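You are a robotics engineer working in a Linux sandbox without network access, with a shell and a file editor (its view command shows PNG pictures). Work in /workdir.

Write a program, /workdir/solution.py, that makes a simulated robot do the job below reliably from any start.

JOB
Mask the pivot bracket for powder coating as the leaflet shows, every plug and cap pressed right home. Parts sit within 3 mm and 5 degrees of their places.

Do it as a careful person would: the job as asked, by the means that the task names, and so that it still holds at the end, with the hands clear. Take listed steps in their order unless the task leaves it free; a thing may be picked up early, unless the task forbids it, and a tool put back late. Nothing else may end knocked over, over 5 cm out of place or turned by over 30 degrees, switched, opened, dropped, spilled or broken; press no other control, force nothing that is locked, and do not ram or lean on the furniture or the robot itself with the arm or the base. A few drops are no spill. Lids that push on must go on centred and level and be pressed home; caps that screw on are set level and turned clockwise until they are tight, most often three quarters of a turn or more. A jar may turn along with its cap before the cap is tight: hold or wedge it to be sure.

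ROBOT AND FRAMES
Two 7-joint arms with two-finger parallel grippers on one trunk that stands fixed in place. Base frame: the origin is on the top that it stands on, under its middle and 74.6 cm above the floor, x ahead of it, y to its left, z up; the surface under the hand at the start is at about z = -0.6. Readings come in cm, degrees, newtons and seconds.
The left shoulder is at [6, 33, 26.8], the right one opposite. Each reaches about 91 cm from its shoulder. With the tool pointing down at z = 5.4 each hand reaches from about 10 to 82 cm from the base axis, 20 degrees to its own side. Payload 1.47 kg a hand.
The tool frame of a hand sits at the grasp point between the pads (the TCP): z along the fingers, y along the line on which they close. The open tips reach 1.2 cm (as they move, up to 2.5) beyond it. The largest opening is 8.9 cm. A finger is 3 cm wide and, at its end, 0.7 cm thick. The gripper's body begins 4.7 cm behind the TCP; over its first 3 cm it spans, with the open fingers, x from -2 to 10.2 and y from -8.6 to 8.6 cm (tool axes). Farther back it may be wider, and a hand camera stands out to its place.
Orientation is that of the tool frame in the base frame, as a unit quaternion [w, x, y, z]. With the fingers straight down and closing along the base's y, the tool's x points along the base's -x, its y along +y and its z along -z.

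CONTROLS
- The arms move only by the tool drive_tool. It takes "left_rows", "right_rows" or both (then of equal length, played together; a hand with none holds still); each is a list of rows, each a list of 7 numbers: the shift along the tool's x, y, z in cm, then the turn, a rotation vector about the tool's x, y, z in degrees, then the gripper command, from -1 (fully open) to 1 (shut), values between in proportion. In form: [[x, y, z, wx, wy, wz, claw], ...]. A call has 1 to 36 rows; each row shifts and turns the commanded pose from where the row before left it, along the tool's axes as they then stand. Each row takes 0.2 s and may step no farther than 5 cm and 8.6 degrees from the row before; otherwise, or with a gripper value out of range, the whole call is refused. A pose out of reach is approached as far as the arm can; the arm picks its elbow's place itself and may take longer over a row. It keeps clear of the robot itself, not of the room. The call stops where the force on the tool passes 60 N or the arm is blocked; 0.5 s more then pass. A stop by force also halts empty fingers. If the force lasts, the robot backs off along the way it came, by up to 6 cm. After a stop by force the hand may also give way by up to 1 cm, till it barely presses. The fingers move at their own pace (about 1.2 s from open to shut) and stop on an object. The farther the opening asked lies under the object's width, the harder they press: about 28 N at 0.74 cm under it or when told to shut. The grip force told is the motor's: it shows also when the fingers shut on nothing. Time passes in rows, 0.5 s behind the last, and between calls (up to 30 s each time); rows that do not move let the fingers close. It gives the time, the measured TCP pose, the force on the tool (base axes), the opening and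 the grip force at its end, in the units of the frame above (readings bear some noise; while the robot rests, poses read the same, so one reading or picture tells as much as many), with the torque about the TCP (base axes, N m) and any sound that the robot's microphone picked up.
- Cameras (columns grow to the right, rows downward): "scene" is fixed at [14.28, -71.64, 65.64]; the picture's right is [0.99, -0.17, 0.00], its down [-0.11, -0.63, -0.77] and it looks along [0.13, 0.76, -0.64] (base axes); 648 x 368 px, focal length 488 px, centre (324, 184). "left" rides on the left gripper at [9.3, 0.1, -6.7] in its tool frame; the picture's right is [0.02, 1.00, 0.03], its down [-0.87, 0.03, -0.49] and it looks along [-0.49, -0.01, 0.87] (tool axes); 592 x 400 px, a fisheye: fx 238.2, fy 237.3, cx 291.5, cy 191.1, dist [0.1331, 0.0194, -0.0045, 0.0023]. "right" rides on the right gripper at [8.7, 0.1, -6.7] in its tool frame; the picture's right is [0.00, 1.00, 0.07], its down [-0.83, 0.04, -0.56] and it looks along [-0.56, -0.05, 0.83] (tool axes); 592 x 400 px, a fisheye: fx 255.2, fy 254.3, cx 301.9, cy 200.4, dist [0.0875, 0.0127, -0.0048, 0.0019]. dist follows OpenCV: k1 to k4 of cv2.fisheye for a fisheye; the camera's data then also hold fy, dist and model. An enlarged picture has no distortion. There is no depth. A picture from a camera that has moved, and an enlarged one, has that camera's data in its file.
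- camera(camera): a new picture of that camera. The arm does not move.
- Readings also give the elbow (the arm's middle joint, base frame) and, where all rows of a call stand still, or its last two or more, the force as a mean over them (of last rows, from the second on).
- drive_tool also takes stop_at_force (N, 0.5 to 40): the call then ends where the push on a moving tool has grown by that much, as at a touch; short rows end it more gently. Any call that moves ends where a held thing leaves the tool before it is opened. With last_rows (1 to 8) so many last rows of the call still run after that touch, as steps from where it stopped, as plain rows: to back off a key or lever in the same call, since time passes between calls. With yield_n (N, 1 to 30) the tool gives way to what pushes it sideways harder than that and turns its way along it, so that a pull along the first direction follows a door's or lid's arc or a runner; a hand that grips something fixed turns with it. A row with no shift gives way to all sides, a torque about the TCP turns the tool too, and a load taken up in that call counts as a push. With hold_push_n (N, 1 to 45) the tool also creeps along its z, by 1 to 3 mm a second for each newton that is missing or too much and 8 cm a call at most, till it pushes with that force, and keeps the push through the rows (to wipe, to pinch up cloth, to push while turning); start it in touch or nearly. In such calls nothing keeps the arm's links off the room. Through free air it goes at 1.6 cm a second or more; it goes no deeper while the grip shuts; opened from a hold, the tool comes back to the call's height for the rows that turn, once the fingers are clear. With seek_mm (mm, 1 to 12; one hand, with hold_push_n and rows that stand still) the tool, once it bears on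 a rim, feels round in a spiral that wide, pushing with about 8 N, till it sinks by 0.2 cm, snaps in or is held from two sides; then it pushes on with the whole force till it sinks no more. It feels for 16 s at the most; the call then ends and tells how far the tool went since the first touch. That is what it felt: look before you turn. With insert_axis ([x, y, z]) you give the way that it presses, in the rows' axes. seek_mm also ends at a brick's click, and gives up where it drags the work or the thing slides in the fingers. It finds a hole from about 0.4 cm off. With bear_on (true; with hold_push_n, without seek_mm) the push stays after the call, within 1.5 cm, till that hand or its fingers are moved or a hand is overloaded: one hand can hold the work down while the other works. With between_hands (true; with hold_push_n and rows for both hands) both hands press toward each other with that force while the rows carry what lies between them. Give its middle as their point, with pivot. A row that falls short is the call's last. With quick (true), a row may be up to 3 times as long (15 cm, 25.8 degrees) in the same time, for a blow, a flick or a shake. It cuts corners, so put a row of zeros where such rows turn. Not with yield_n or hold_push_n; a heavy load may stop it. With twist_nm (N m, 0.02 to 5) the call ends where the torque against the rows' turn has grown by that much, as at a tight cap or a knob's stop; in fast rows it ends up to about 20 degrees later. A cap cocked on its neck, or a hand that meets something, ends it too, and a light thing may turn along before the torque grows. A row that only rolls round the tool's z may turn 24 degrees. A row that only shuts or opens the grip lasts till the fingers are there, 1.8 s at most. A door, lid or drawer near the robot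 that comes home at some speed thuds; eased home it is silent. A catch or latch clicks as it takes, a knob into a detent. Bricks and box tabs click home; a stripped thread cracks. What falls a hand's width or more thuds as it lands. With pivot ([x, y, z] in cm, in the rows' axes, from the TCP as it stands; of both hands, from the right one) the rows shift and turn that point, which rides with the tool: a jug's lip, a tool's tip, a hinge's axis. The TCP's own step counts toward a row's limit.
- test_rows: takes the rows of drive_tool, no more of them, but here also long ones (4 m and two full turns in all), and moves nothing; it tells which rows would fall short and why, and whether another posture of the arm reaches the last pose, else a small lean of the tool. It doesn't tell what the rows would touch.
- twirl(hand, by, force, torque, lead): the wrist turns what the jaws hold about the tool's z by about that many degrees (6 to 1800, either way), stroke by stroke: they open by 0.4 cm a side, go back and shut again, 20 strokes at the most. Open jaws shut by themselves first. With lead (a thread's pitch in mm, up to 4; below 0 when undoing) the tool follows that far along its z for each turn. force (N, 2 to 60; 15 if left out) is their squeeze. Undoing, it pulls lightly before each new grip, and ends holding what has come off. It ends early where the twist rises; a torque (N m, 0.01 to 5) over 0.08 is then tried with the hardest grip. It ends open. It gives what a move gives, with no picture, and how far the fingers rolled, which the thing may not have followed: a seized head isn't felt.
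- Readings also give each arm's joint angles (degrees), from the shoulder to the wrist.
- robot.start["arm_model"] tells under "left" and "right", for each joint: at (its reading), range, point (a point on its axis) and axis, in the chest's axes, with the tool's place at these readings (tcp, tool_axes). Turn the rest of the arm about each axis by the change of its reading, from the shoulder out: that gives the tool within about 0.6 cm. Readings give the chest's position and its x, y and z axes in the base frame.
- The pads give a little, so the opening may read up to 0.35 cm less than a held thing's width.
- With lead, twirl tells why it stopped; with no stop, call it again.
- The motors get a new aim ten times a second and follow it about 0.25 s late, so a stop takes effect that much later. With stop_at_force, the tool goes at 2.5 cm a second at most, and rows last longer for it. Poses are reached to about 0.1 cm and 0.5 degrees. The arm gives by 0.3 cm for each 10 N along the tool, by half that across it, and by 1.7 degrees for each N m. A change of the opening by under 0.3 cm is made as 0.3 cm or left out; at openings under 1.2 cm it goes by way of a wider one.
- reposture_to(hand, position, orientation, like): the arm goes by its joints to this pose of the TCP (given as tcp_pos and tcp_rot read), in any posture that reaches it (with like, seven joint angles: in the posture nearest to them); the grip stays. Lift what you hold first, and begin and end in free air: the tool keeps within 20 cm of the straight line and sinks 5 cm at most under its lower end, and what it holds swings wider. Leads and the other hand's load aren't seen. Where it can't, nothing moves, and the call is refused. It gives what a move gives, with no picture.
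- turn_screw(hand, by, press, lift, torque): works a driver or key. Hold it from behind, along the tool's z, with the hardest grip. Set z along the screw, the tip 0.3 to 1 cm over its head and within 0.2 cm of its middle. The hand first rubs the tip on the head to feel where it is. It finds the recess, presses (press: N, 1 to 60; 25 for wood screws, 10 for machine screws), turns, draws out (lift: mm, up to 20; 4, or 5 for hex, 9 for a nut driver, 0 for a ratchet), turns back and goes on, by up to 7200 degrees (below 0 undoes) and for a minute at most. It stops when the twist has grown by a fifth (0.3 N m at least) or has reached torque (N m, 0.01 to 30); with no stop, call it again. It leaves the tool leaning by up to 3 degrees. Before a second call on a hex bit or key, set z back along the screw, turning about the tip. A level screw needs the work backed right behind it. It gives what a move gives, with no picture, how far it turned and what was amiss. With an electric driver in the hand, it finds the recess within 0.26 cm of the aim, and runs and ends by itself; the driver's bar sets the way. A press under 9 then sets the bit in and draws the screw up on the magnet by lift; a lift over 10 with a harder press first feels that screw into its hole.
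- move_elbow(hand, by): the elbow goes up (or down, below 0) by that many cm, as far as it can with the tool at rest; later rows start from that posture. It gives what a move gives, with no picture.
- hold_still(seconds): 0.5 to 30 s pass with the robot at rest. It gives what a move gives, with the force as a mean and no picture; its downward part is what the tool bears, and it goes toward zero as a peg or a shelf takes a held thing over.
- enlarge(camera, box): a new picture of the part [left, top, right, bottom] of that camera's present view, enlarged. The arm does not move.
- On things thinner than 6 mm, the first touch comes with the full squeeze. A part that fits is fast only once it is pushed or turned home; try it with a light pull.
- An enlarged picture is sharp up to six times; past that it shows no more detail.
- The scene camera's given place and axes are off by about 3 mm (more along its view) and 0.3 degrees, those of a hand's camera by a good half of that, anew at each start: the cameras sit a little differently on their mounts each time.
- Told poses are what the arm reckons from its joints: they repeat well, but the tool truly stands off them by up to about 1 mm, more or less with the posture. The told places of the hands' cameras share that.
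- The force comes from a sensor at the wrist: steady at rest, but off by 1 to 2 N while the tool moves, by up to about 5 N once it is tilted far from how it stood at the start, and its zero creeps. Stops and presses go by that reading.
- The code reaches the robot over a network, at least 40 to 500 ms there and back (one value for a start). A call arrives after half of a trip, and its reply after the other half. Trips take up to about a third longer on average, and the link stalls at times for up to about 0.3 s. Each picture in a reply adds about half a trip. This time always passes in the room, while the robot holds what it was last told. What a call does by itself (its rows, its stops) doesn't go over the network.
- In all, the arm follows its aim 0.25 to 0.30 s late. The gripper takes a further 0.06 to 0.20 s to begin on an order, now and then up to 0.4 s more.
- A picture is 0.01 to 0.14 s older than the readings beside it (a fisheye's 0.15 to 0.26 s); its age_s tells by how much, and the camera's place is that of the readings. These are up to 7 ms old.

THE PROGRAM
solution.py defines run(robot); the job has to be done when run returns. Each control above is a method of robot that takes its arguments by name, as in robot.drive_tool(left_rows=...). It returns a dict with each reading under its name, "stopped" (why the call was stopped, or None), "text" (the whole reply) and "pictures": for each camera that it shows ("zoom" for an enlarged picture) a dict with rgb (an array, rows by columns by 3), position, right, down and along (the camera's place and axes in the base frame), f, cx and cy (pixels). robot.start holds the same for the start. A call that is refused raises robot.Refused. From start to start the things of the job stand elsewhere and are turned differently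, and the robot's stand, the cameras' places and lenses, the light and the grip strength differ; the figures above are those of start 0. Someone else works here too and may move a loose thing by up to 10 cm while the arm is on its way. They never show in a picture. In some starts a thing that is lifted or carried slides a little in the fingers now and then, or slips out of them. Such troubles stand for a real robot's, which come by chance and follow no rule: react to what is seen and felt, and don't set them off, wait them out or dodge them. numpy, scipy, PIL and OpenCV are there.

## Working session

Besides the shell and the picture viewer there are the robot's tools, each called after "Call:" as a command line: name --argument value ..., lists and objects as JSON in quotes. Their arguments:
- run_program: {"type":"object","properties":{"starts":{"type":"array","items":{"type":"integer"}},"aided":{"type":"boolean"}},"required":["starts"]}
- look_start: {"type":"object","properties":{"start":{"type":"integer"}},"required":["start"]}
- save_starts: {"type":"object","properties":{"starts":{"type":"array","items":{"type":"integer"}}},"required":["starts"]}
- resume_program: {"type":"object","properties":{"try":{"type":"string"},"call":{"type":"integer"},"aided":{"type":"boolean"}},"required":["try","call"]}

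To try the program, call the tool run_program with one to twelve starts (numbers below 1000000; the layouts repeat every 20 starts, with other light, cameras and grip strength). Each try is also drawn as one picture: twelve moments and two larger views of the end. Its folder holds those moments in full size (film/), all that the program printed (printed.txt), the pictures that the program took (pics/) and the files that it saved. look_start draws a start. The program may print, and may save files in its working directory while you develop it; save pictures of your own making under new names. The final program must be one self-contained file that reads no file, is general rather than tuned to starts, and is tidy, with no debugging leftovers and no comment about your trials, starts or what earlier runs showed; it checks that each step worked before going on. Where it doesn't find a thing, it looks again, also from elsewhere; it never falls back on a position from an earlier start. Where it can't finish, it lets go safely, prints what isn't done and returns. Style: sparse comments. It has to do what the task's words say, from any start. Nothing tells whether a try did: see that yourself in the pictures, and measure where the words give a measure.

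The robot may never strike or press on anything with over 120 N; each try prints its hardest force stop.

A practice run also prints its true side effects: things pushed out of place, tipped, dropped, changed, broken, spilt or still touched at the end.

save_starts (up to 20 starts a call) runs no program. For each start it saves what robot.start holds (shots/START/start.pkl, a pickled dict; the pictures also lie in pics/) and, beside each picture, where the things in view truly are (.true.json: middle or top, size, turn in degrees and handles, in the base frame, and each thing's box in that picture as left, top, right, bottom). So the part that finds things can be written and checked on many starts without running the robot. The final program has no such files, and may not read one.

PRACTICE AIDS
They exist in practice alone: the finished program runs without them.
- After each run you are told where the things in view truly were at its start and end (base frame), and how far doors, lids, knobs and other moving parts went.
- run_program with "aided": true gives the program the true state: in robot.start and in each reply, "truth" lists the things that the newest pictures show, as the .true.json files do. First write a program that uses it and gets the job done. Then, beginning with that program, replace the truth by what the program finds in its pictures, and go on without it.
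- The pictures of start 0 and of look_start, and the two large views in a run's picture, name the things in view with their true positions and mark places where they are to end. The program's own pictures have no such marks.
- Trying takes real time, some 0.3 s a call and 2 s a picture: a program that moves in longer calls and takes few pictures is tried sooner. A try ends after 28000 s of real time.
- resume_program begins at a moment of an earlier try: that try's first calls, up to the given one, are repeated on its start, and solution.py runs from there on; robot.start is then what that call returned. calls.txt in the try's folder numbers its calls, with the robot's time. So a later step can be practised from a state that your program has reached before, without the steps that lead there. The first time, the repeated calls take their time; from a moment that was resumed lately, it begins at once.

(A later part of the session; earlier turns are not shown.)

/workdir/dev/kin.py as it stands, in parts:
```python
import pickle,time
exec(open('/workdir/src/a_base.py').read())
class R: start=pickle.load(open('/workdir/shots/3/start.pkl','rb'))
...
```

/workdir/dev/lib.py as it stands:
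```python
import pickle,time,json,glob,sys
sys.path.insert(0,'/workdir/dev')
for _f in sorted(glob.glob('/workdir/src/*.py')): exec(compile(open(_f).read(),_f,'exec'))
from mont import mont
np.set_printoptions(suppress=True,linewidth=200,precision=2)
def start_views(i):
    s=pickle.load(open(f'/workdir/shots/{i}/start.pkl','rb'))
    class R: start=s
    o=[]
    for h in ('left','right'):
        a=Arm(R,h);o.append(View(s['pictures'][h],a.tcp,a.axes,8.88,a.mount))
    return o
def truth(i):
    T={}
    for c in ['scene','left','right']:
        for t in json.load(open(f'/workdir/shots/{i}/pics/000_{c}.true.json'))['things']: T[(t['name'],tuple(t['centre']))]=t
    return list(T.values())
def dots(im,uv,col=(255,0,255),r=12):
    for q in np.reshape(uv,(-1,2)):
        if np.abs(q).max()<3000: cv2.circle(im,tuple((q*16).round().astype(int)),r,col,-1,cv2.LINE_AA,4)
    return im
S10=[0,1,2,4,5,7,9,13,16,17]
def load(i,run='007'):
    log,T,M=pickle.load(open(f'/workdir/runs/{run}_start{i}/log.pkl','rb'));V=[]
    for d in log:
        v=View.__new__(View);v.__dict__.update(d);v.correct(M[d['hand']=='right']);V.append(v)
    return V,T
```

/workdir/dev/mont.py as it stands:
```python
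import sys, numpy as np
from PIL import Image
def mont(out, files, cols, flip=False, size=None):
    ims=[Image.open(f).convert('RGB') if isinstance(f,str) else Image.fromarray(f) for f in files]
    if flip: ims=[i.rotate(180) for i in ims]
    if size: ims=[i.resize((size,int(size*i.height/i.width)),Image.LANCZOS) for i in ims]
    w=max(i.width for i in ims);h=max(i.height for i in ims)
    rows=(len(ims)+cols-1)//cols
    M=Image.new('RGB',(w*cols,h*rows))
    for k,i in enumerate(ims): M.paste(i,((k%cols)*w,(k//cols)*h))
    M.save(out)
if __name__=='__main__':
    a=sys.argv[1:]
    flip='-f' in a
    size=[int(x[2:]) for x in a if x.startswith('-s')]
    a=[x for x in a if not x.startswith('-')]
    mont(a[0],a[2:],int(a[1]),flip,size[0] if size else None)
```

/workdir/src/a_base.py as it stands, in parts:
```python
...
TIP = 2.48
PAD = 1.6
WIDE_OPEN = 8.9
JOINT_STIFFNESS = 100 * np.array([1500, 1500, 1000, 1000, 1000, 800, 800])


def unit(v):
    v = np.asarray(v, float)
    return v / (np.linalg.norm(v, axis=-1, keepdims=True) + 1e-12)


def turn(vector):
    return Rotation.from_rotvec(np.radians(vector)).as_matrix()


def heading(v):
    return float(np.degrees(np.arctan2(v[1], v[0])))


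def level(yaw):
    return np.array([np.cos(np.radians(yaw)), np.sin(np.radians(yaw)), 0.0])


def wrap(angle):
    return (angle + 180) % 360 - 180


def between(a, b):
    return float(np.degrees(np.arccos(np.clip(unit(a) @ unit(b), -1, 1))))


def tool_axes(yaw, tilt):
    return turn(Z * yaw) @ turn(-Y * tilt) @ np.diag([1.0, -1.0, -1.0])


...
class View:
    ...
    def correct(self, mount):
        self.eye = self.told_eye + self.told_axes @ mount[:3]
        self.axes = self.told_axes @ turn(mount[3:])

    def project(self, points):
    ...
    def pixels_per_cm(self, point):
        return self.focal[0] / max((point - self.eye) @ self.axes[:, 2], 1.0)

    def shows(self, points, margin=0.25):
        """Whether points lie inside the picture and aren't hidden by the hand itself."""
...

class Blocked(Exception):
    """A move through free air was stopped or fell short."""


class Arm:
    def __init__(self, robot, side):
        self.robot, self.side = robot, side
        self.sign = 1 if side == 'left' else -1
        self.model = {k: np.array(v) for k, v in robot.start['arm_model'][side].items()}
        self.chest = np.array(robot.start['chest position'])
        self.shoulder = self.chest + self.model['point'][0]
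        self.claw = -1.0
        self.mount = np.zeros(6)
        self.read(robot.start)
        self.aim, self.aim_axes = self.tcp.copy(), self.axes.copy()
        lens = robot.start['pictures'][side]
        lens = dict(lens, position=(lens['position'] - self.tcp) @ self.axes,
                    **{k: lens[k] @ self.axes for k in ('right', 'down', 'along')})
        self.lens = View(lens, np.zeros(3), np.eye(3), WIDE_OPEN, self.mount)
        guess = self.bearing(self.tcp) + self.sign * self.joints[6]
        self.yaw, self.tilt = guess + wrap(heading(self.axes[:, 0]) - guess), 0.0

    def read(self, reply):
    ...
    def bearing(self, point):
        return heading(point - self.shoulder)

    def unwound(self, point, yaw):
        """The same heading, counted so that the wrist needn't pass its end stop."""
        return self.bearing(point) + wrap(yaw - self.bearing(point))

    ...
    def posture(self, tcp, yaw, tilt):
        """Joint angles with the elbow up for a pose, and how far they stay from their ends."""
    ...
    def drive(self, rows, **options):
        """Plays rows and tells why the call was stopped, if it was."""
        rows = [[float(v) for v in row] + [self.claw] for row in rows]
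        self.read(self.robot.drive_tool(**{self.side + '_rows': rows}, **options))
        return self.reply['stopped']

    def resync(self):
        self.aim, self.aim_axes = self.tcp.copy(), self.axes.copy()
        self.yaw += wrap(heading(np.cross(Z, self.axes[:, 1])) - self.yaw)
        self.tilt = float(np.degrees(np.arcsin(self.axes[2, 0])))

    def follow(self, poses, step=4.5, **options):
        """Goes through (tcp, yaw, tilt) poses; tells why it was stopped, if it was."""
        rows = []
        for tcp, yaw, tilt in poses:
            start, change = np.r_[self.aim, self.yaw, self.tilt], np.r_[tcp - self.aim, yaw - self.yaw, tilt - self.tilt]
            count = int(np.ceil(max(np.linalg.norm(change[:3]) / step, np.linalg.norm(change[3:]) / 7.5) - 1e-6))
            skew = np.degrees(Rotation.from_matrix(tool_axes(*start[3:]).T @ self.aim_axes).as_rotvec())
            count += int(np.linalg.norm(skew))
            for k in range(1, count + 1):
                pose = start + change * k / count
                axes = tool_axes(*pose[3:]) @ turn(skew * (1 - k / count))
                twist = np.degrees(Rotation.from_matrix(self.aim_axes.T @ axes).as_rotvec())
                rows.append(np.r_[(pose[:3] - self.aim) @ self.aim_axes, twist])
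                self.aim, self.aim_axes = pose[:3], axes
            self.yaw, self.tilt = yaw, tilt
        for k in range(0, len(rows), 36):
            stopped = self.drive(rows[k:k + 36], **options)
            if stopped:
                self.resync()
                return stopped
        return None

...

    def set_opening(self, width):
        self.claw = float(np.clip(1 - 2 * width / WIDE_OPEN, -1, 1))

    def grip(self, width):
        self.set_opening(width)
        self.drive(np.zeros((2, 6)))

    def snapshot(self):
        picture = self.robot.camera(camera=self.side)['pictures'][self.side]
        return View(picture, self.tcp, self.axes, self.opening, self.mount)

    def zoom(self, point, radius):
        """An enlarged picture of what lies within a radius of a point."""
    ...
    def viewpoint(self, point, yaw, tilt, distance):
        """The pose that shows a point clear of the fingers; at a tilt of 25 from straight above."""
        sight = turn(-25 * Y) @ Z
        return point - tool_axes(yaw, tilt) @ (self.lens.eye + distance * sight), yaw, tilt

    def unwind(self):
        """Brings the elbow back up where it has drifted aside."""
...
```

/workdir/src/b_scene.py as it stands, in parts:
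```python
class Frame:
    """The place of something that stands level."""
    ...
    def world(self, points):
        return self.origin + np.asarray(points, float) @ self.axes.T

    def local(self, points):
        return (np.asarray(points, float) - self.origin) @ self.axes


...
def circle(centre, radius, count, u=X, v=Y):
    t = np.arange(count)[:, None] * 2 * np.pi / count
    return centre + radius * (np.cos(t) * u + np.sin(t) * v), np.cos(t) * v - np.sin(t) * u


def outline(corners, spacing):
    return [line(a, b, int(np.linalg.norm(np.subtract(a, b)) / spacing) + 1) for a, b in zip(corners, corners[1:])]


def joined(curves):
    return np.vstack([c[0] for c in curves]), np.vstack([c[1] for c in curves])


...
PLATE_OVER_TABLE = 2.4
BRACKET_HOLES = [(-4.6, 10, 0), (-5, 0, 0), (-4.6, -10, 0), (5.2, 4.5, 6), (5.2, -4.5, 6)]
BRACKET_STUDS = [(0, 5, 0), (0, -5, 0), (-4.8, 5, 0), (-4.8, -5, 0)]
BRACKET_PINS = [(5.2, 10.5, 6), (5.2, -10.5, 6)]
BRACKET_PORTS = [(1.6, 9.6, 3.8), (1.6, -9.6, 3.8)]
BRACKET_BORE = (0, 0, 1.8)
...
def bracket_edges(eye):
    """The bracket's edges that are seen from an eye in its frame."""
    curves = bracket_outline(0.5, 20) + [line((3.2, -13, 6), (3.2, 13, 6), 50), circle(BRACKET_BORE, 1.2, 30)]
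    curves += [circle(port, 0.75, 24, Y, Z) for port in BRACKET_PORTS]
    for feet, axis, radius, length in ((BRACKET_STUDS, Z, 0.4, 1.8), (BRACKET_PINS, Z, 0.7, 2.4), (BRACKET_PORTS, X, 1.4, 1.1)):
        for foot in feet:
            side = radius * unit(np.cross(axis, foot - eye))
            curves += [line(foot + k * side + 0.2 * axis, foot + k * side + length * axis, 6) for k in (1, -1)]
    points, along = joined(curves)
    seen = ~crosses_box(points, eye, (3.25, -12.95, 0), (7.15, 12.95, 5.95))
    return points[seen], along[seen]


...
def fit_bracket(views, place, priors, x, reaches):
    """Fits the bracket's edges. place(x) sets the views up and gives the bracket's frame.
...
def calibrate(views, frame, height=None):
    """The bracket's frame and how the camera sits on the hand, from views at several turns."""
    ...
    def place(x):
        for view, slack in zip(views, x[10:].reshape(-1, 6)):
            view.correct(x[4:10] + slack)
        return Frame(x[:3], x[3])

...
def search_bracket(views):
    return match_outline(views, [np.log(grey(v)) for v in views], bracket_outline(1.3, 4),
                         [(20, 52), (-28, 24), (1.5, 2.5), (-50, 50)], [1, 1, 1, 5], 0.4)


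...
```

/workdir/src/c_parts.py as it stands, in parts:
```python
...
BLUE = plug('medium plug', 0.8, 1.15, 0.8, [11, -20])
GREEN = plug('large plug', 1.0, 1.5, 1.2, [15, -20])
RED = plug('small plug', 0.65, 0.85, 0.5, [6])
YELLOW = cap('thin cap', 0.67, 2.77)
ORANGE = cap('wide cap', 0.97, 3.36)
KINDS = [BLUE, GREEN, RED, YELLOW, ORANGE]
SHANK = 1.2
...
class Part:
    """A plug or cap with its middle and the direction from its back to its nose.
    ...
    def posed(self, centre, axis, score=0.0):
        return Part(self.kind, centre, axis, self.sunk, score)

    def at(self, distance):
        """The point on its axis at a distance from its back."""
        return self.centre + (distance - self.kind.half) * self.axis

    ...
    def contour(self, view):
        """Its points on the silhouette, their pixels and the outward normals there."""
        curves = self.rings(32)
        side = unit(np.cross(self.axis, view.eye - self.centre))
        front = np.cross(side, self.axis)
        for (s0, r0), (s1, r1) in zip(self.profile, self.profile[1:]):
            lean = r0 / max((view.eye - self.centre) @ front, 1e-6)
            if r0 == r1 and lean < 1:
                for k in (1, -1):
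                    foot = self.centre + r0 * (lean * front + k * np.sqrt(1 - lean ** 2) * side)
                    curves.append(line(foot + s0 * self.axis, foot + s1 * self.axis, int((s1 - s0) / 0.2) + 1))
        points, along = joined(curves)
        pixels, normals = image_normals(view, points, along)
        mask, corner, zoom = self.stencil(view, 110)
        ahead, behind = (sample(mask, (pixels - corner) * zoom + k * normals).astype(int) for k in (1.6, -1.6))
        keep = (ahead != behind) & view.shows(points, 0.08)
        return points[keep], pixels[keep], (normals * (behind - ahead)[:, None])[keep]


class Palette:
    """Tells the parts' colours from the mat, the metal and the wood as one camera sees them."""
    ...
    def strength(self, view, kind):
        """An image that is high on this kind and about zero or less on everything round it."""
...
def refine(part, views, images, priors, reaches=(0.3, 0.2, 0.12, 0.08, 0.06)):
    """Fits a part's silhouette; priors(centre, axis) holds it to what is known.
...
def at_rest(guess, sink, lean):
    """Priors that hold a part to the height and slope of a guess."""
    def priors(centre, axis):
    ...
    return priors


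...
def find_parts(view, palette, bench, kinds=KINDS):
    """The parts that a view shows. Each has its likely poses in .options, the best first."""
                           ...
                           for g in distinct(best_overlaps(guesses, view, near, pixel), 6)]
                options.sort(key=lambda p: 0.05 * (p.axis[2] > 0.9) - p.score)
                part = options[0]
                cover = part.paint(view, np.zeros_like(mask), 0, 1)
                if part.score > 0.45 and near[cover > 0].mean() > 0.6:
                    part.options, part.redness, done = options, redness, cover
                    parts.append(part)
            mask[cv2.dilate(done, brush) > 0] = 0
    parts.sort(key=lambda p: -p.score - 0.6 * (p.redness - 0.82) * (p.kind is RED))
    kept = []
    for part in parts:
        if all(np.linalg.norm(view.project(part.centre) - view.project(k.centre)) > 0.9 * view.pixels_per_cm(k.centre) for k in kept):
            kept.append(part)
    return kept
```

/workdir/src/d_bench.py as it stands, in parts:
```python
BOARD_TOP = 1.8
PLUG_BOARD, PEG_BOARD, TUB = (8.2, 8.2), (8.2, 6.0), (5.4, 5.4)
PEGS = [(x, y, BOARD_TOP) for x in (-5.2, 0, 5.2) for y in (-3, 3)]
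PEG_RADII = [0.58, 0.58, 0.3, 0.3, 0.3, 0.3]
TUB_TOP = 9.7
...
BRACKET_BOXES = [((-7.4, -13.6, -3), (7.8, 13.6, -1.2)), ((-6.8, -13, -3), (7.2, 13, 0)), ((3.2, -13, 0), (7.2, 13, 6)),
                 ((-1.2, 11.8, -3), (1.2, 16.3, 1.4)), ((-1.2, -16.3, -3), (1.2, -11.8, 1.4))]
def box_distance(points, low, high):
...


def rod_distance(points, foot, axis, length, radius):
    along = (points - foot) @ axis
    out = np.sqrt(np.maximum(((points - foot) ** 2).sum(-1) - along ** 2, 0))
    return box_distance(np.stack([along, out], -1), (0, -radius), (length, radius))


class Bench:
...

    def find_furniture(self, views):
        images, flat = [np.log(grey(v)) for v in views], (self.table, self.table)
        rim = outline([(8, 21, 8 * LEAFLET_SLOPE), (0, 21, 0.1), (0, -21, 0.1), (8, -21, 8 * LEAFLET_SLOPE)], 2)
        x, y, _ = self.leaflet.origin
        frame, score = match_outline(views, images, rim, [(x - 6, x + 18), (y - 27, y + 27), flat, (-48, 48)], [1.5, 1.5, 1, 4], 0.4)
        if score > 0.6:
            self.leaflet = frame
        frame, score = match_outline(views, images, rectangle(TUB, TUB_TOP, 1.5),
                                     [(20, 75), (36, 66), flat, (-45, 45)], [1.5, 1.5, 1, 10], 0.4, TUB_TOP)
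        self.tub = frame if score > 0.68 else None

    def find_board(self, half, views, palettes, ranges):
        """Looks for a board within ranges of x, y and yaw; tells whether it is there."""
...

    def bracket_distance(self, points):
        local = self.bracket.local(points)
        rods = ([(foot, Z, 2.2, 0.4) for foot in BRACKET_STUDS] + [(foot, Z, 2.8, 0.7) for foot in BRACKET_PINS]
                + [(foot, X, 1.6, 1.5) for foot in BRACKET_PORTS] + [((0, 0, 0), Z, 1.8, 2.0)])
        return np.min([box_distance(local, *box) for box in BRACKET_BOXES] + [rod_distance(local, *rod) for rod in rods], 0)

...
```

View /workdir/dev/a.png

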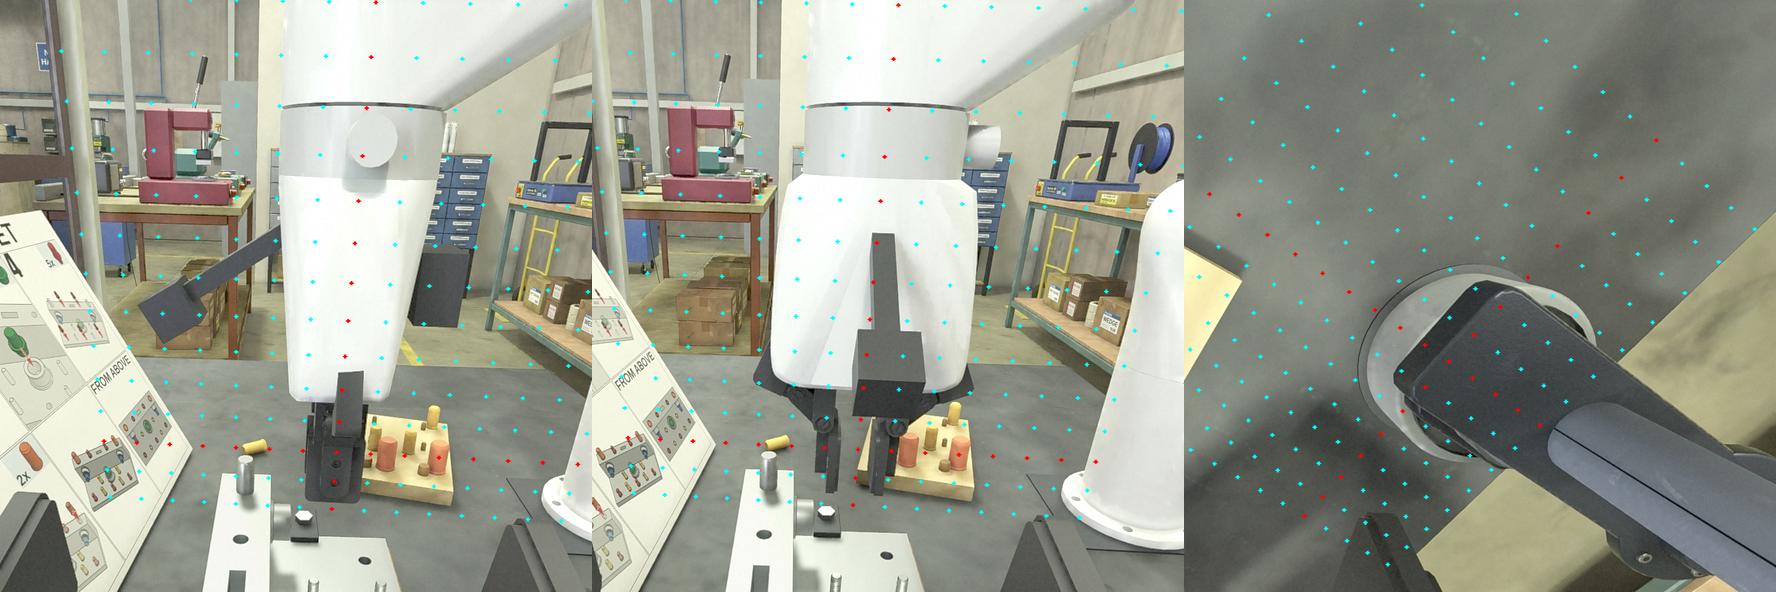

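```bash
cd /workdir/dev && cat > t12.py <<'E'
from lib import *
D=pickle.load(open('cache.pkl','rb'));ims=[]
for i in (0,1,2,5,7,9):
    v=[v for v in D[i][0] if v.tag=='fish'][2];im=np.clip(255*(v.rgb/255)**0.7,0,255).astype(np.uint8)
    dots(im,v.project(circle((5,0,-0.5),6,30)[0]),(0,255,255));ims.append(im[:,200:])
mont('a.png',ims,3)
E
python3 t12.py
```

```text
(no output)
```

View /workdir/dev/a.png

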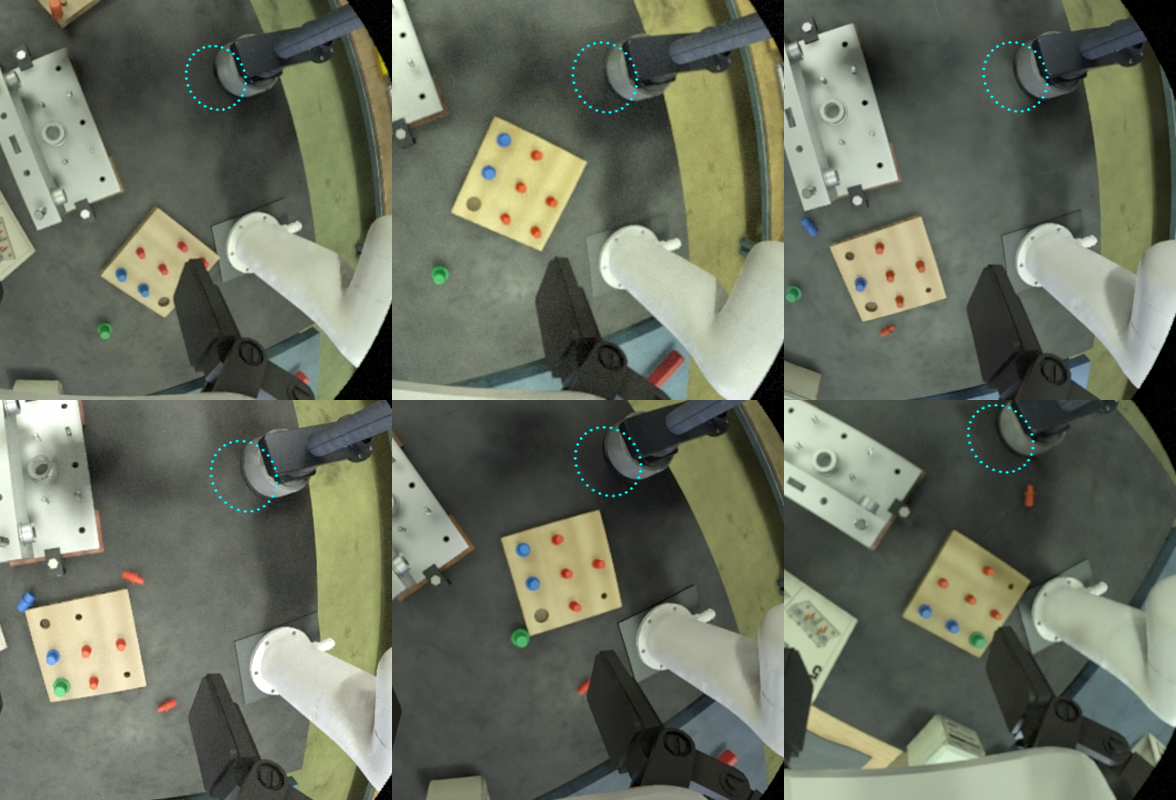

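```bash
cd /workdir && python3 - <<'E'
p='src/a_base.py';s=open(p).read()
s=s.replace("JOINT_STIFFNESS = 100 * np.array([1500, 1500, 1000, 1000, 1000, 800, 800])\n","SIDEWAYS_GIVE = 0.035\n")
s=s.replace('''class Blocked(Exception):
    """A move through free air was stopped or fell short."""
''','''class Miss(Exception):
    """A step did not work."""
''')
a=s.index("    def follow(self");b=s.index("    def set_opening")
s=s[:a]+'''    def path(self, poses, step, angle):
        """Steps of x, y, z, yaw and tilt from the present aim through (tcp, yaw, tilt) poses."""
        steps = [np.r_[self.aim, self.yaw, self.tilt]]
        for pose in poses:
            start = steps[-1]
            change = np.hstack(pose) - start
            count = int(np.ceil(max(np.linalg.norm(change[:3]) / step, np.linalg.norm(change[3:]) / angle) - 1e-6))
            steps += [start + change * k / count for k in range(1, count + 1)]
        return steps[1:] or steps

    def rows(self, path):
        """The rows for a path, each with the aim at its end."""
        skew = np.degrees(Rotation.from_matrix(tool_axes(self.yaw, self.tilt).T @ self.aim_axes).as_rotvec())
        path = [np.r_[self.aim, self.yaw, self.tilt]] * (int(np.linalg.norm(skew)) + 1 - len(path)) + path
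        aim, axes, rows = self.aim, self.aim_axes, []
        for k, pose in enumerate(path, 1):
            new = tool_axes(*pose[3:]) @ turn(skew * (1 - k / len(path)))
            row = np.r_[(pose[:3] - aim) @ axes, np.degrees(Rotation.from_matrix(axes.T @ new).as_rotvec())]
            aim, axes = pose[:3], new
            rows.append(row)
        return rows

    def can(self, poses):
        rows = [row.tolist() + [self.claw] for row in self.rows(self.path(poses, 12, 20))]
        try:
            return self.robot.test_rows(**{self.side + '_rows': rows})['text'].startswith('every row')
        except self.robot.Refused:
            return False

    def follow(self, poses, step=4.5, **options):
        """Goes through poses; tells why it was stopped, if it was."""
        rows = self.rows(self.path(poses, step, 7.5))
        for k in range(0, len(rows), 36):
            stopped = self.drive(rows[k:k + 36], **options)
            if stopped:
                self.resync()
                return stopped
        self.aim, self.yaw, self.tilt = poses[-1]
        self.aim_axes = tool_axes(self.yaw, self.tilt)
        return None

    def move(self, poses, step=4.5):
        """A move that ends in free air."""
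        for _ in range(3):
            stopped = self.follow(poses, step)
            miss = np.linalg.norm(self.tcp - self.aim)
            skew = np.degrees(Rotation.from_matrix(self.axes.T @ self.aim_axes).magnitude())
            if not stopped and miss < 0.2 and skew < 0.8:
                return
            self.resync()
            if stopped or miss > 2.5 or skew > 8:
                break
            poses = poses[-1:]
        if stopped or miss > 0.5 or skew > 2:
            raise Miss(stopped or 'a pose is out of reach')

    def shift(self, by, step=4.5):
        self.move([(self.aim + by, self.yaw, self.tilt)], step)

    def route(self, tcp, yaw, tilt, over):
        """Poses that rise to a height, cross over and come down on a pose."""
        tcp, yaw = np.asarray(tcp, float), self.unwound(tcp, yaw)
        start, end = np.append(self.aim[:2], max(self.aim[2], over)), np.append(tcp[:2], max(tcp[2], over))
        poses = [(start, self.yaw, self.tilt)]
        middle = (start + end) / 2 - self.shoulder * [1, 1, 0]
        reach = min(28, *(np.linalg.norm((p - self.shoulder)[:2]) for p in (start, end)))
        if np.linalg.norm(middle[:2]) < reach:
            middle[:2] = unit(middle[:2]) * reach
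            poses.append((middle + self.shoulder * [1, 1, 0], (self.yaw + yaw) / 2, (self.tilt + tilt) / 2))
        return poses + [(end, yaw, tilt), (tcp, yaw, tilt)]

    def feel(self, goal):
        """Goes slowly to a point; tells whether it met something on the way."""
        for _ in range(3):
            if self.follow([(self.aim + goal - self.tcp, self.yaw, self.tilt)], 0.3, stop_at_force=4):
                return True
            if np.linalg.norm(goal - self.tcp) < 0.06:
                break
        return False

    def push(self, goal, way, force, bias):
        """Pushes straight along a line, up to its goal, a force or a snap; tells whether it snapped.

        The arm bends aside under load, so each step aims off by as much as it is found to bend.
        """
        flat = np.eye(3) - np.outer(way, way)
        for _ in range(30):
            load, left = self.force - bias, (goal - self.tcp) @ way
            if -load @ way > force or left < 0.04:
                break
            step = min(0.35 if -load @ way < 42 else 0.2, left + 0.1)
            lead = (self.aim - self.tcp) @ way
            bend = flat @ (self.tcp - self.aim - SIDEWAYS_GIVE * load) * (1 + step * (lead > 0.25) / max(lead, 0.8))
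            stopped = self.follow([(goal + way * (lead + step - left) - bend, self.yaw, self.tilt)], 0.25)
            if 'snap' in self.reply['text']:
                return True
            if stopped:
                break
        return False

    def relax(self):
        self.follow([(self.tcp, self.yaw, self.tilt)], 0.8)

'''+s[b:]
s=s.replace('''        self.yaw += wrap(heading(np.cross(Z, self.axes[:, 1])) - self.yaw)
''','''        self.yaw = self.unwound(self.tcp, heading(np.cross(Z, self.axes[:, 1])))
        self.yaw += 360 * round((self.bearing(self.tcp) + self.sign * self.joints[6] - self.yaw) / 360)
''')
s=s.replace('''        guess = self.bearing(self.tcp) + self.sign * self.joints[6]
        self.yaw, self.tilt = guess + wrap(heading(self.axes[:, 0]) - guess), 0.0
''','').replace("        self.aim, self.aim_axes = self.tcp.copy(), self.axes.copy()\n        lens","        self.resync()\n        lens")
s=s.replace('        """The rows for a path, each with the aim at its end."""\n','')
open(p,'w').write(s)

p='src/c_parts.py';s=open(p).read()
s=s.replace('''    def at(self, distance):''','''    def carried(self, tcp, axes):
        """Where it is, if its own pose is that in a tool's frame."""
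        return self.posed(tcp + axes @ self.centre, axes @ self.axis)

    def in_tool(self, tcp, axes):
        return Part(self.kind, (self.centre - tcp) @ axes, self.axis @ axes, score=self.score)

    @property
    def nose(self):
        return self.at(2 * self.kind.half)

    @property
    def upright(self):
        return abs(self.axis[2]) > 0.97

    def at(self, distance):''')
s=s.replace("view.shows(points, 0.08)","view.shows(points, -0.03)")
s=s.replace("    parts.sort(key=lambda p: -p.score - 0.6","    parts.sort(key=lambda p: -p.score - 0.6")
open(p,'w').write(s)

p='src/d_bench.py';s=open(p).read()
a=s.index("def rod_distance");b=s.index("    def find_furniture")
s=s[:a]+'''def block(frame, low, high):
    return lambda points: box_distance(frame.local(points), low, high)


def rod(foot, axis, length, radius):
    def distance(points):
        along = (points - foot) @ axis
        out = np.sqrt(np.maximum(((points - foot) ** 2).sum(-1) - along ** 2, 0))
        return box_distance(np.stack([along, out], -1), (0, -radius), (length, radius))
    return distance


def clearance(points, solids):
    """The least distance, up to 2 cm, of each set of points from any of the solids."""
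    middle = points.reshape(-1, 3).mean(0)
    span = np.linalg.norm(points - middle, axis=-1).max() + 2
    return np.min([np.full(points.shape[:-2], 2.0)] + [s(points).min(-1) for s in solids if s(middle) < span], 0)


class Seat:
    """A place on the bracket for a plug or cap, with the way along which it goes on."""

    def __init__(self, name, kind, base, way, stroke, rank=0):
        self.name, self.kind, self.stroke, self.rank = name, kind, stroke, rank
        self.local = Part(kind, base + way * (SHANK * kind.is_plug - kind.half), way)
        self.entry = 0.65 if kind.is_plug else 1.1
        self.filled = self.pressed = False
        self.misses = 0

    def part(self, frame, depth=None):
        """Its part with the nose a depth past the first touch; right home if none is given."""
        home = self.local.carried(frame.origin, frame.axes)
        return home.posed(home.centre + home.axis * (0 if depth is None else depth - self.stroke), home.axis)


class Bench:
    """What stands on the bench."""

    def __init__(self, bracket, columns):
        self.bracket, self.columns = bracket, columns
        self.boards = {}
        self.leaflet = Frame(bracket.world([10, 0, -PLATE_OVER_TABLE]), bracket.yaw)
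        self.tub = None
        self.parts = []
        self.seats = ([Seat('side port', BLUE, base, X, SHANK) for base in BRACKET_PORTS]
                      + [Seat('middle bore', GREEN, BRACKET_BORE, -Z, SHANK)]
                      + [Seat('hole', RED, base, -Z, SHANK, base[2] > 0) for base in BRACKET_HOLES]
                      + [Seat('stud', YELLOW, base, -Z, 2.2, base[0] < 0) for base in BRACKET_STUDS]
                      + [Seat('pin', ORANGE, base, -Z, 2.8) for base in BRACKET_PINS])

    @property
    def table(self):
        return self.bracket.origin[2] - PLATE_OVER_TABLE

'''+s[b:]
s=s[:s.index("    def bracket_distance")]+'''    def grounds(self):
        """The solids with level tops, whose heights are known well."""
        return ([lambda points: points[..., 2] - self.table]
                + [block(frame, (-x, -y, -5), (x, y, BOARD_TOP)) for (x, y), frame in self.boards.items()]
                + [block(self.bracket, *box) for box in BRACKET_BOXES])

    def obstacles(self, skip=None):
        """All other solids, without one part or seat."""
        frame = self.bracket
        solids = [self.leaflet_distance, rod(frame.origin, Z, 1.8, 1.95)] + [rod(foot, Z, 40, 6.2) for foot in self.columns]
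        solids += [rod(frame.world(port), frame.axes[:, 0], 1.6, 1.45) for port in BRACKET_PORTS]
        solids += [rod(seat.part(frame).nose, Z, seat.stroke, seat.kind.radius - 0.27)
                   for seat in self.seats if not seat.kind.is_plug and seat is not skip]
        if self.tub:
            solids.append(block(self.tub, (-6, -6, -5), (6, 6, TUB_TOP)))
        if PEG_BOARD in self.boards:
            solids += [rod(peg, Z, 1.0, radius) for peg, radius in zip(self.boards[PEG_BOARD].world(PEGS), PEG_RADII)
                       if not (isinstance(skip, Part) and np.linalg.norm((skip.centre - peg)[:2]) < 0.5)]
        for part in [p for p in self.parts if p is not skip] + [s.part(frame) for s in self.seats if s.filled and s is not skip]:
            solids += [rod(part.at(0), part.axis, 2 * part.kind.half, part.kind.radius),
                       rod(part.at(part.kind.held), part.axis, 0.3, part.kind.widest)]
        return solids


'''
open(p,'w').write(s)
E
cat > src/e_plan.py <<'E'
HOVER = 1.2


def skin(low, high, spacing):
    """Points on the faces of a box."""
    axes = [np.linspace(a, b, int((b - a) / spacing) + 2) for a, b in zip(low, high)]
    points = np.stack(np.meshgrid(*axes), -1).reshape(-1, 3)
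    return points[((points == low) | (points == high)).any(1)]


class Hand:
    """Points on the fingers, as they sweep from an opening to a width, and on the hand behind them."""

    def __init__(self, width, opening):
        def rim(half, tip, sides):
            corners = [(-half, 0, -1.5), (-half, 0, tip), (half, 0, tip), (half, 0, -1.5)]
            return [np.r_[joined(outline(corners, 0.4))[0], corners] + k * y * Y for y in sides for k in (1, -1)]

        self.width, self.opening, out = width, opening, opening / 2
        self.fingers = np.vstack(rim(PAD, TIP, np.linspace(width / 2, out + 0.6, 3)) + rim(0.8, 1.75, [out + 1.3]))
        self.body = np.vstack([skin((-1.6, -out - 1.9, -3), (1.6, out + 1.9, -1.3), 1.5),
                               skin((-1.6, -out - 5, -6), (1.6, out + 5, -3.6), 2.5),
                               skin((-2.6, -5, -9), (3.2, 5, -4.7), 2.5), skin((-4, -5, -28), (4, 5, -9), 4.5),
                               skin((-5.7, -2.5, -12), (-3, 2.5, -8), 3), skin((7.5, -1.4, -7), (10.4, 1.4, -5.3), 2),
                               skin((3, -1.4, -11), (11.6, 1.4, -7.3), 2)])

    def risk(self, bench, tcps, axes, skip=None):
        """The cost of coming near things at each of some TCP places; infinite where it would touch."""
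        grounds, others = bench.grounds(), bench.obstacles(skip)
        tips = tcps[:, None] + self.fingers @ axes.T
        room = np.minimum(clearance(tips + 0.45 * Z, grounds), clearance(tips, others))
        room[clearance(tips, grounds) < 0.04] = 0
        free = room > 0.1
        if free.any():
            room[free] = np.minimum(room[free], clearance(tcps[free, None] + self.body @ axes.T, grounds + others) - 0.6)
        return np.where(room > 0.1, 6 * np.maximum(1 - room / 0.55, 0) ** 2, np.inf)


def side_grips(part, yaw, tilt):
    """TCP places, as shifts along the yaw and upward, at which the pads take a part's barrel; and their costs."""
    kind, axes = part.kind, tool_axes(yaw, tilt)
    lowest = (np.array([[PAD, 0, TIP], [-PAD, 0, TIP]]) @ axes.T)[:, 2].min()
    heights = np.arange(0.06, 3.2, 0.15) - lowest - kind.reach(part.axis, -Z)
    shifts = np.stack(np.meshgrid(np.arange(-4, 4.01, 0.2), heights), -1).reshape(-1, 2)
    axis = part.axis @ axes
    back = (part.at(0) - part.centre - shifts @ [level(yaw), Z]) @ axes

    def depth(offsets):
        points = back[:, None] + offsets
        return np.minimum(PAD - np.abs(points[..., 0]), TIP - points[..., 2])

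    barrel = depth(np.linspace(0.2, kind.held, 40)[:, None] * axis) - 0.05
    contact = (barrel > 0).mean(1) * (kind.held - 0.2)
    chord = np.linspace(-1, 1, 15)[:, None] * np.sqrt(kind.widest ** 2 - kind.radius ** 2) * np.cross(Y, axis)
    cover = PAD * abs(axis[0]) + TIP * axis[2] - back @ axis
    cost = (4 * np.maximum(1.5 - contact, 0) ** 2 + np.maximum(1.0 - barrel.max(1), 0)
            + 2 * np.maximum(cover - 2 * kind.half + (0.9 if kind.is_plug else 0), 0) + 0.02 * np.abs(back[:, 0]))
    good = np.flatnonzero((contact > 0.7) & (barrel.max(1) > 0.2) & (depth(kind.held * axis + chord).max(1) < -0.12))
    good = good[np.argsort(cost[good])]
    return shifts[good], cost[good]


def end_grips(part, yaw, tilt):
    """Likewise for taking a lying part by its two ends."""
    axes = tool_axes(yaw, tilt)
    lowest = (np.array([[PAD, 0, TIP], [-PAD, 0, TIP]]) @ axes.T)[:, 2].min()
    shifts = np.c_[np.arange(-3, 3.01, 0.2), np.full(31, 0.06 - lowest - part.kind.reach(part.axis, -Z))]
    middle = -(shifts @ [level(yaw), Z]) @ axes
    depth = np.minimum(PAD - np.abs(middle[:, 0]), TIP - middle[:, 2])
    cost = 2 * np.maximum(0.8 - depth, 0) + 0.1 * np.abs(middle[:, 0])
    good = np.flatnonzero(depth > 0.3)
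    good = good[np.argsort(cost[good])]
    return shifts[good], cost[good]


def lean_of(held):
    """The angle of a held part's axis from the fingers' direction toward the camera side."""
    return float(np.degrees(np.arctan2(held.axis[0], held.axis[2])))


def attitudes(held, axis):
    """The yaws and tilts at which a held part points along an axis."""
    if abs(held.axis[1]) > 0.7:
        found = [(heading(axis) + 90 * np.sign(held.axis[1]), tilt) for tilt in (0, -15, 15, -30)] * int(abs(axis[2]) < 0.5)
    elif abs(axis[2]) > 0.97:
        found = [(yaw, -lean_of(held)) for yaw in range(0, 360, 15)]
    else:
        found = [(heading(axis), between(axis, -Z) - lean_of(held)), (heading(axis) + 180, -between(axis, -Z) - lean_of(held))]
    return [(yaw, tilt) for yaw, tilt in found if -47 < tilt < 66]


def tilt_cost(tilt):
    return (tilt / 55) ** 2 if tilt > 0 else (tilt / 36) ** 2 + (tilt / 44) ** 8


class Planner:
    """Chooses how an arm takes a part and how it sets it on a seat or lays it down."""

    def __init__(self, arm, bench):
        self.arm, self.bench, self.known = arm, bench, {}

    def route(self, tcp, yaw, tilt):
        """The lowest way to a pose that clears everything, with room for a part in the fingers."""
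        hand = Hand(0, max(self.arm.opening, 3))
        points = np.vstack([hand.fingers[::6], hand.body, skin((-3.5, -1.5, 2), (3.5, 1.5, 4.3), 1.5)])
        solids = self.bench.grounds() + self.bench.obstacles()
        best = None
        for over in self.bench.table + np.array([11, 14, 17, 20, 26, 34]):
            poses = self.arm.route(tcp, yaw, tilt, over)
            crossing = self.arm.path(poses[:-1], 2, 10)[len(self.arm.path(poses[:1], 2, 10)) - 1:]
            room = min(clearance(p[:3] + points @ tool_axes(*p[3:]).T, solids) for p in crossing)
            if best is None or room > best[0] + 0.1:
                best = room, poses
            if room > 1.5:
                break
        return best[1]

    def reaches(self, tcp, yaw, tilt):
        key = tuple(np.rint(np.r_[tcp / 2, wrap(yaw), tilt]))
        if key not in self.known:
            yaw = self.arm.unwound(tcp, yaw)
            self.known[key] = self.arm.posture(tcp, yaw, tilt)[1] > 4 and self.arm.can(self.route(tcp, yaw, tilt))
        return self.known[key]

    def seat_goals(self, kind):
        frame = self.bench.bracket
        return [(0.7 * seat.rank + 0.5 * seat.misses, seat.part(frame, seat.entry), seat)
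                for seat in self.bench.seats if seat.kind is kind and not seat.filled]

    def free_goals(self, part):
        """Poses on the bare table from which a part is easy to take again."""
        bench, arm, kind = self.bench, self.arm, part.kind
        spots = np.array([(x, y, bench.table + 0.5) for x in range(16, 56, 2) for y in range(-52, 53, 2)], float)
        solids = bench.grounds()[1:] + bench.obstacles(part)
        room = np.min([solid(spots) for solid in solids], 0)
        reach = np.linalg.norm((spots - arm.shoulder)[:, :2], axis=1)
        cost = np.abs(reach - 40) / 8 + np.linalg.norm(spots - part.centre, axis=1) / 40 + np.maximum(8 - room, 0) / 2
        hand, goals, used = Hand(0, 6), [], []
        for k in np.argsort(cost):
            spot = spots[k] - 0.5 * Z
            if len(used) == 3 or room[k] < 4 or any(np.linalg.norm(spot - u) < 8 for u in used):
                continue
            for aside in (0, 40, -40, 80, -80):
                yaw = arm.bearing(spot) + aside
                again = (spot + 4 * Z, yaw + 100, 0) if kind is BLUE and not part.upright else (spot + 3.5 * Z - 2 * level(yaw), yaw, 55)
                if hand.risk(bench, again[0][None], tool_axes(*again[1:]), part)[0] > 0 or arm.posture(*again)[1] < 8:
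                    continue
                used += [] if used and used[-1] is spot else [spot]
                lying = turn(Z * (yaw - 80 * (kind is BLUE))) @ turn(-Y * kind.rests[0]) @ X
                for axis in [lying] + [-Z] * (kind is not RED):
                    goals.append((0.2 * cost[k] + abs(aside) / 200, Part(kind, spot + (kind.reach(axis, -Z) + 0.1) * Z, axis), None))
        return goals

    def placing(self, held, goals, bound=np.inf, part=None):
        """The cheapest (cost, seat, pose) that brings a held part to one of the goals, if any."""
        width = 2 * (held.kind.half if abs(held.axis[1]) > 0.7 else held.kind.radius)
        hand, best = Hand(width, width + 0.7), None
        liked = self.bench.bracket.yaw - self.arm.sign * 130
        options = [(cost + tilt_cost(tilt) + 0.3 * (wrap(yaw - liked) / 90) ** 2 * (seat is not None), yaw, tilt, goal, seat)
                   for cost, goal, seat in goals for yaw, tilt in attitudes(held, goal.axis)]
        for cost, yaw, tilt, goal, seat in sorted(options, key=lambda o: o[0]):
            if cost >= bound:
                break
            axes = tool_axes(yaw, tilt)
            tcp = goal.nose - axes @ held.nose
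            cost += hand.risk(self.bench, tcp[None], axes, seat or part)[0]
            if cost < bound and seat and not goal.upright:
                cost += hand.risk(self.bench, tcp[None] - (HOVER + seat.entry) * goal.axis, axes, seat)[0]
            if cost < bound and self.reaches(tcp, yaw, tilt):
                bound, best = cost, (cost, seat, (tcp, yaw, tilt))
        return best

    def picks(self, part, goals):
        """The hand's attitudes for taking a part, each with its own cost and the least of placing it."""
        if part.upright:
            ways = [(yaw, side_grips) for yaw in range(0, 360, 15)]
        else:
            ways = [(heading(part.axis) + k * 90, end_grips if k % 2 else side_grips) for k in range(4)]
        for yaw, grips in ways:
            aside = wrap(yaw - self.arm.bearing(part.centre)) * self.arm.sign
            for tilt in (-40, -35, -30, -20, -10, 0, 10, 20, 30, 45, 50, 55, 60):
                held = part.in_tool(part.centre, tool_axes(yaw, tilt))
                later = [cost + tilt_cost(t) for cost, goal, _ in goals for _, t in attitudes(held, goal.axis)[:2]]
                if later:
                    cost = tilt_cost(tilt) + 0.15 * ((aside + 70) / 90) ** 2 + 1.0 * (grips is end_grips)
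                    yield cost, min(later), yaw, tilt, grips

    def plan(self, part, goals, bound):
        """The cheapest (cost, hand, pose) for taking a part to one of the goals, if any is under a bound."""
        best, hopeless = None, set()
        for own, later, yaw, tilt, grips in sorted(self.picks(part, goals), key=lambda p: p[0] + p[1]):
            if own + later >= bound:
                break
            shifts, costs = grips(part, yaw, tilt)
            keep = np.flatnonzero(own + later + costs < bound)[:80]
            if not len(keep):
                continue
            axes, tcps = tool_axes(yaw, tilt), part.centre + shifts[keep] @ [level(yaw), Z]
            if self.arm.posture(tcps[0], self.arm.unwound(tcps[0], yaw), tilt)[1] < 4:
                continue
            width = 2 * (part.kind.half if grips is end_grips else part.kind.radius)
            options = []
            for play, extra in ((0.9, 0), (0.5, 0.8)):
                if not options or min(o[0] for o in options) > own + costs[0] + extra:
                    hand = Hand(width, width + play)
                    totals = own + extra + costs[keep] + hand.risk(self.bench, tcps, axes, part)
                    options += [(total, hand, tcp) for total, tcp in zip(totals, tcps)]
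            for cost, hand, tcp in sorted(options, key=lambda o: o[0])[:4]:
                held = part.in_tool(tcp, axes)
                key = tuple(np.round(np.r_[held.centre, held.axis], 1))
                if cost + later >= bound or key in hopeless or not self.reaches(tcp, yaw, tilt):
                    continue
                placed = self.placing(held, goals, bound - cost, part)
                if placed:
                    best = cost + placed[0], hand, (tcp, yaw, tilt)
                    bound = best[0] - 0.15
                else:
                    hopeless.add(key)
        return best


E
cat > src/f_job.py <<'E'
ENTRY_FORCE = 17
HOME_FORCE = 50


class Job:
    def __init__(self, robot):
        self.robot = robot
        self.arms = [Arm(robot, 'left'), Arm(robot, 'right')]
        self.arm = self.arms[0]
        self.bench = self.held = None
        self.frames, self.palettes, self.troubles = {}, {}, []

    @staticmethod
    def rest_pose(arm):
        return arm.viewpoint(np.array([32, 35 * arm.sign, 0]), -100 * arm.sign, 20, 42)

    def rest(self):
        arm = self.arm
        direct = arm.route(*self.rest_pose(arm), 30)
        out = arm.shoulder * [1, 1, 0] + 30 * level(arm.bearing(arm.aim)) + 20 * Z
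        if not arm.can(direct):
            arm.move(arm.route(out, arm.yaw, 0, 11))
        arm.move(arm.route(*self.rest_pose(arm), 30))
        arm.unwind()

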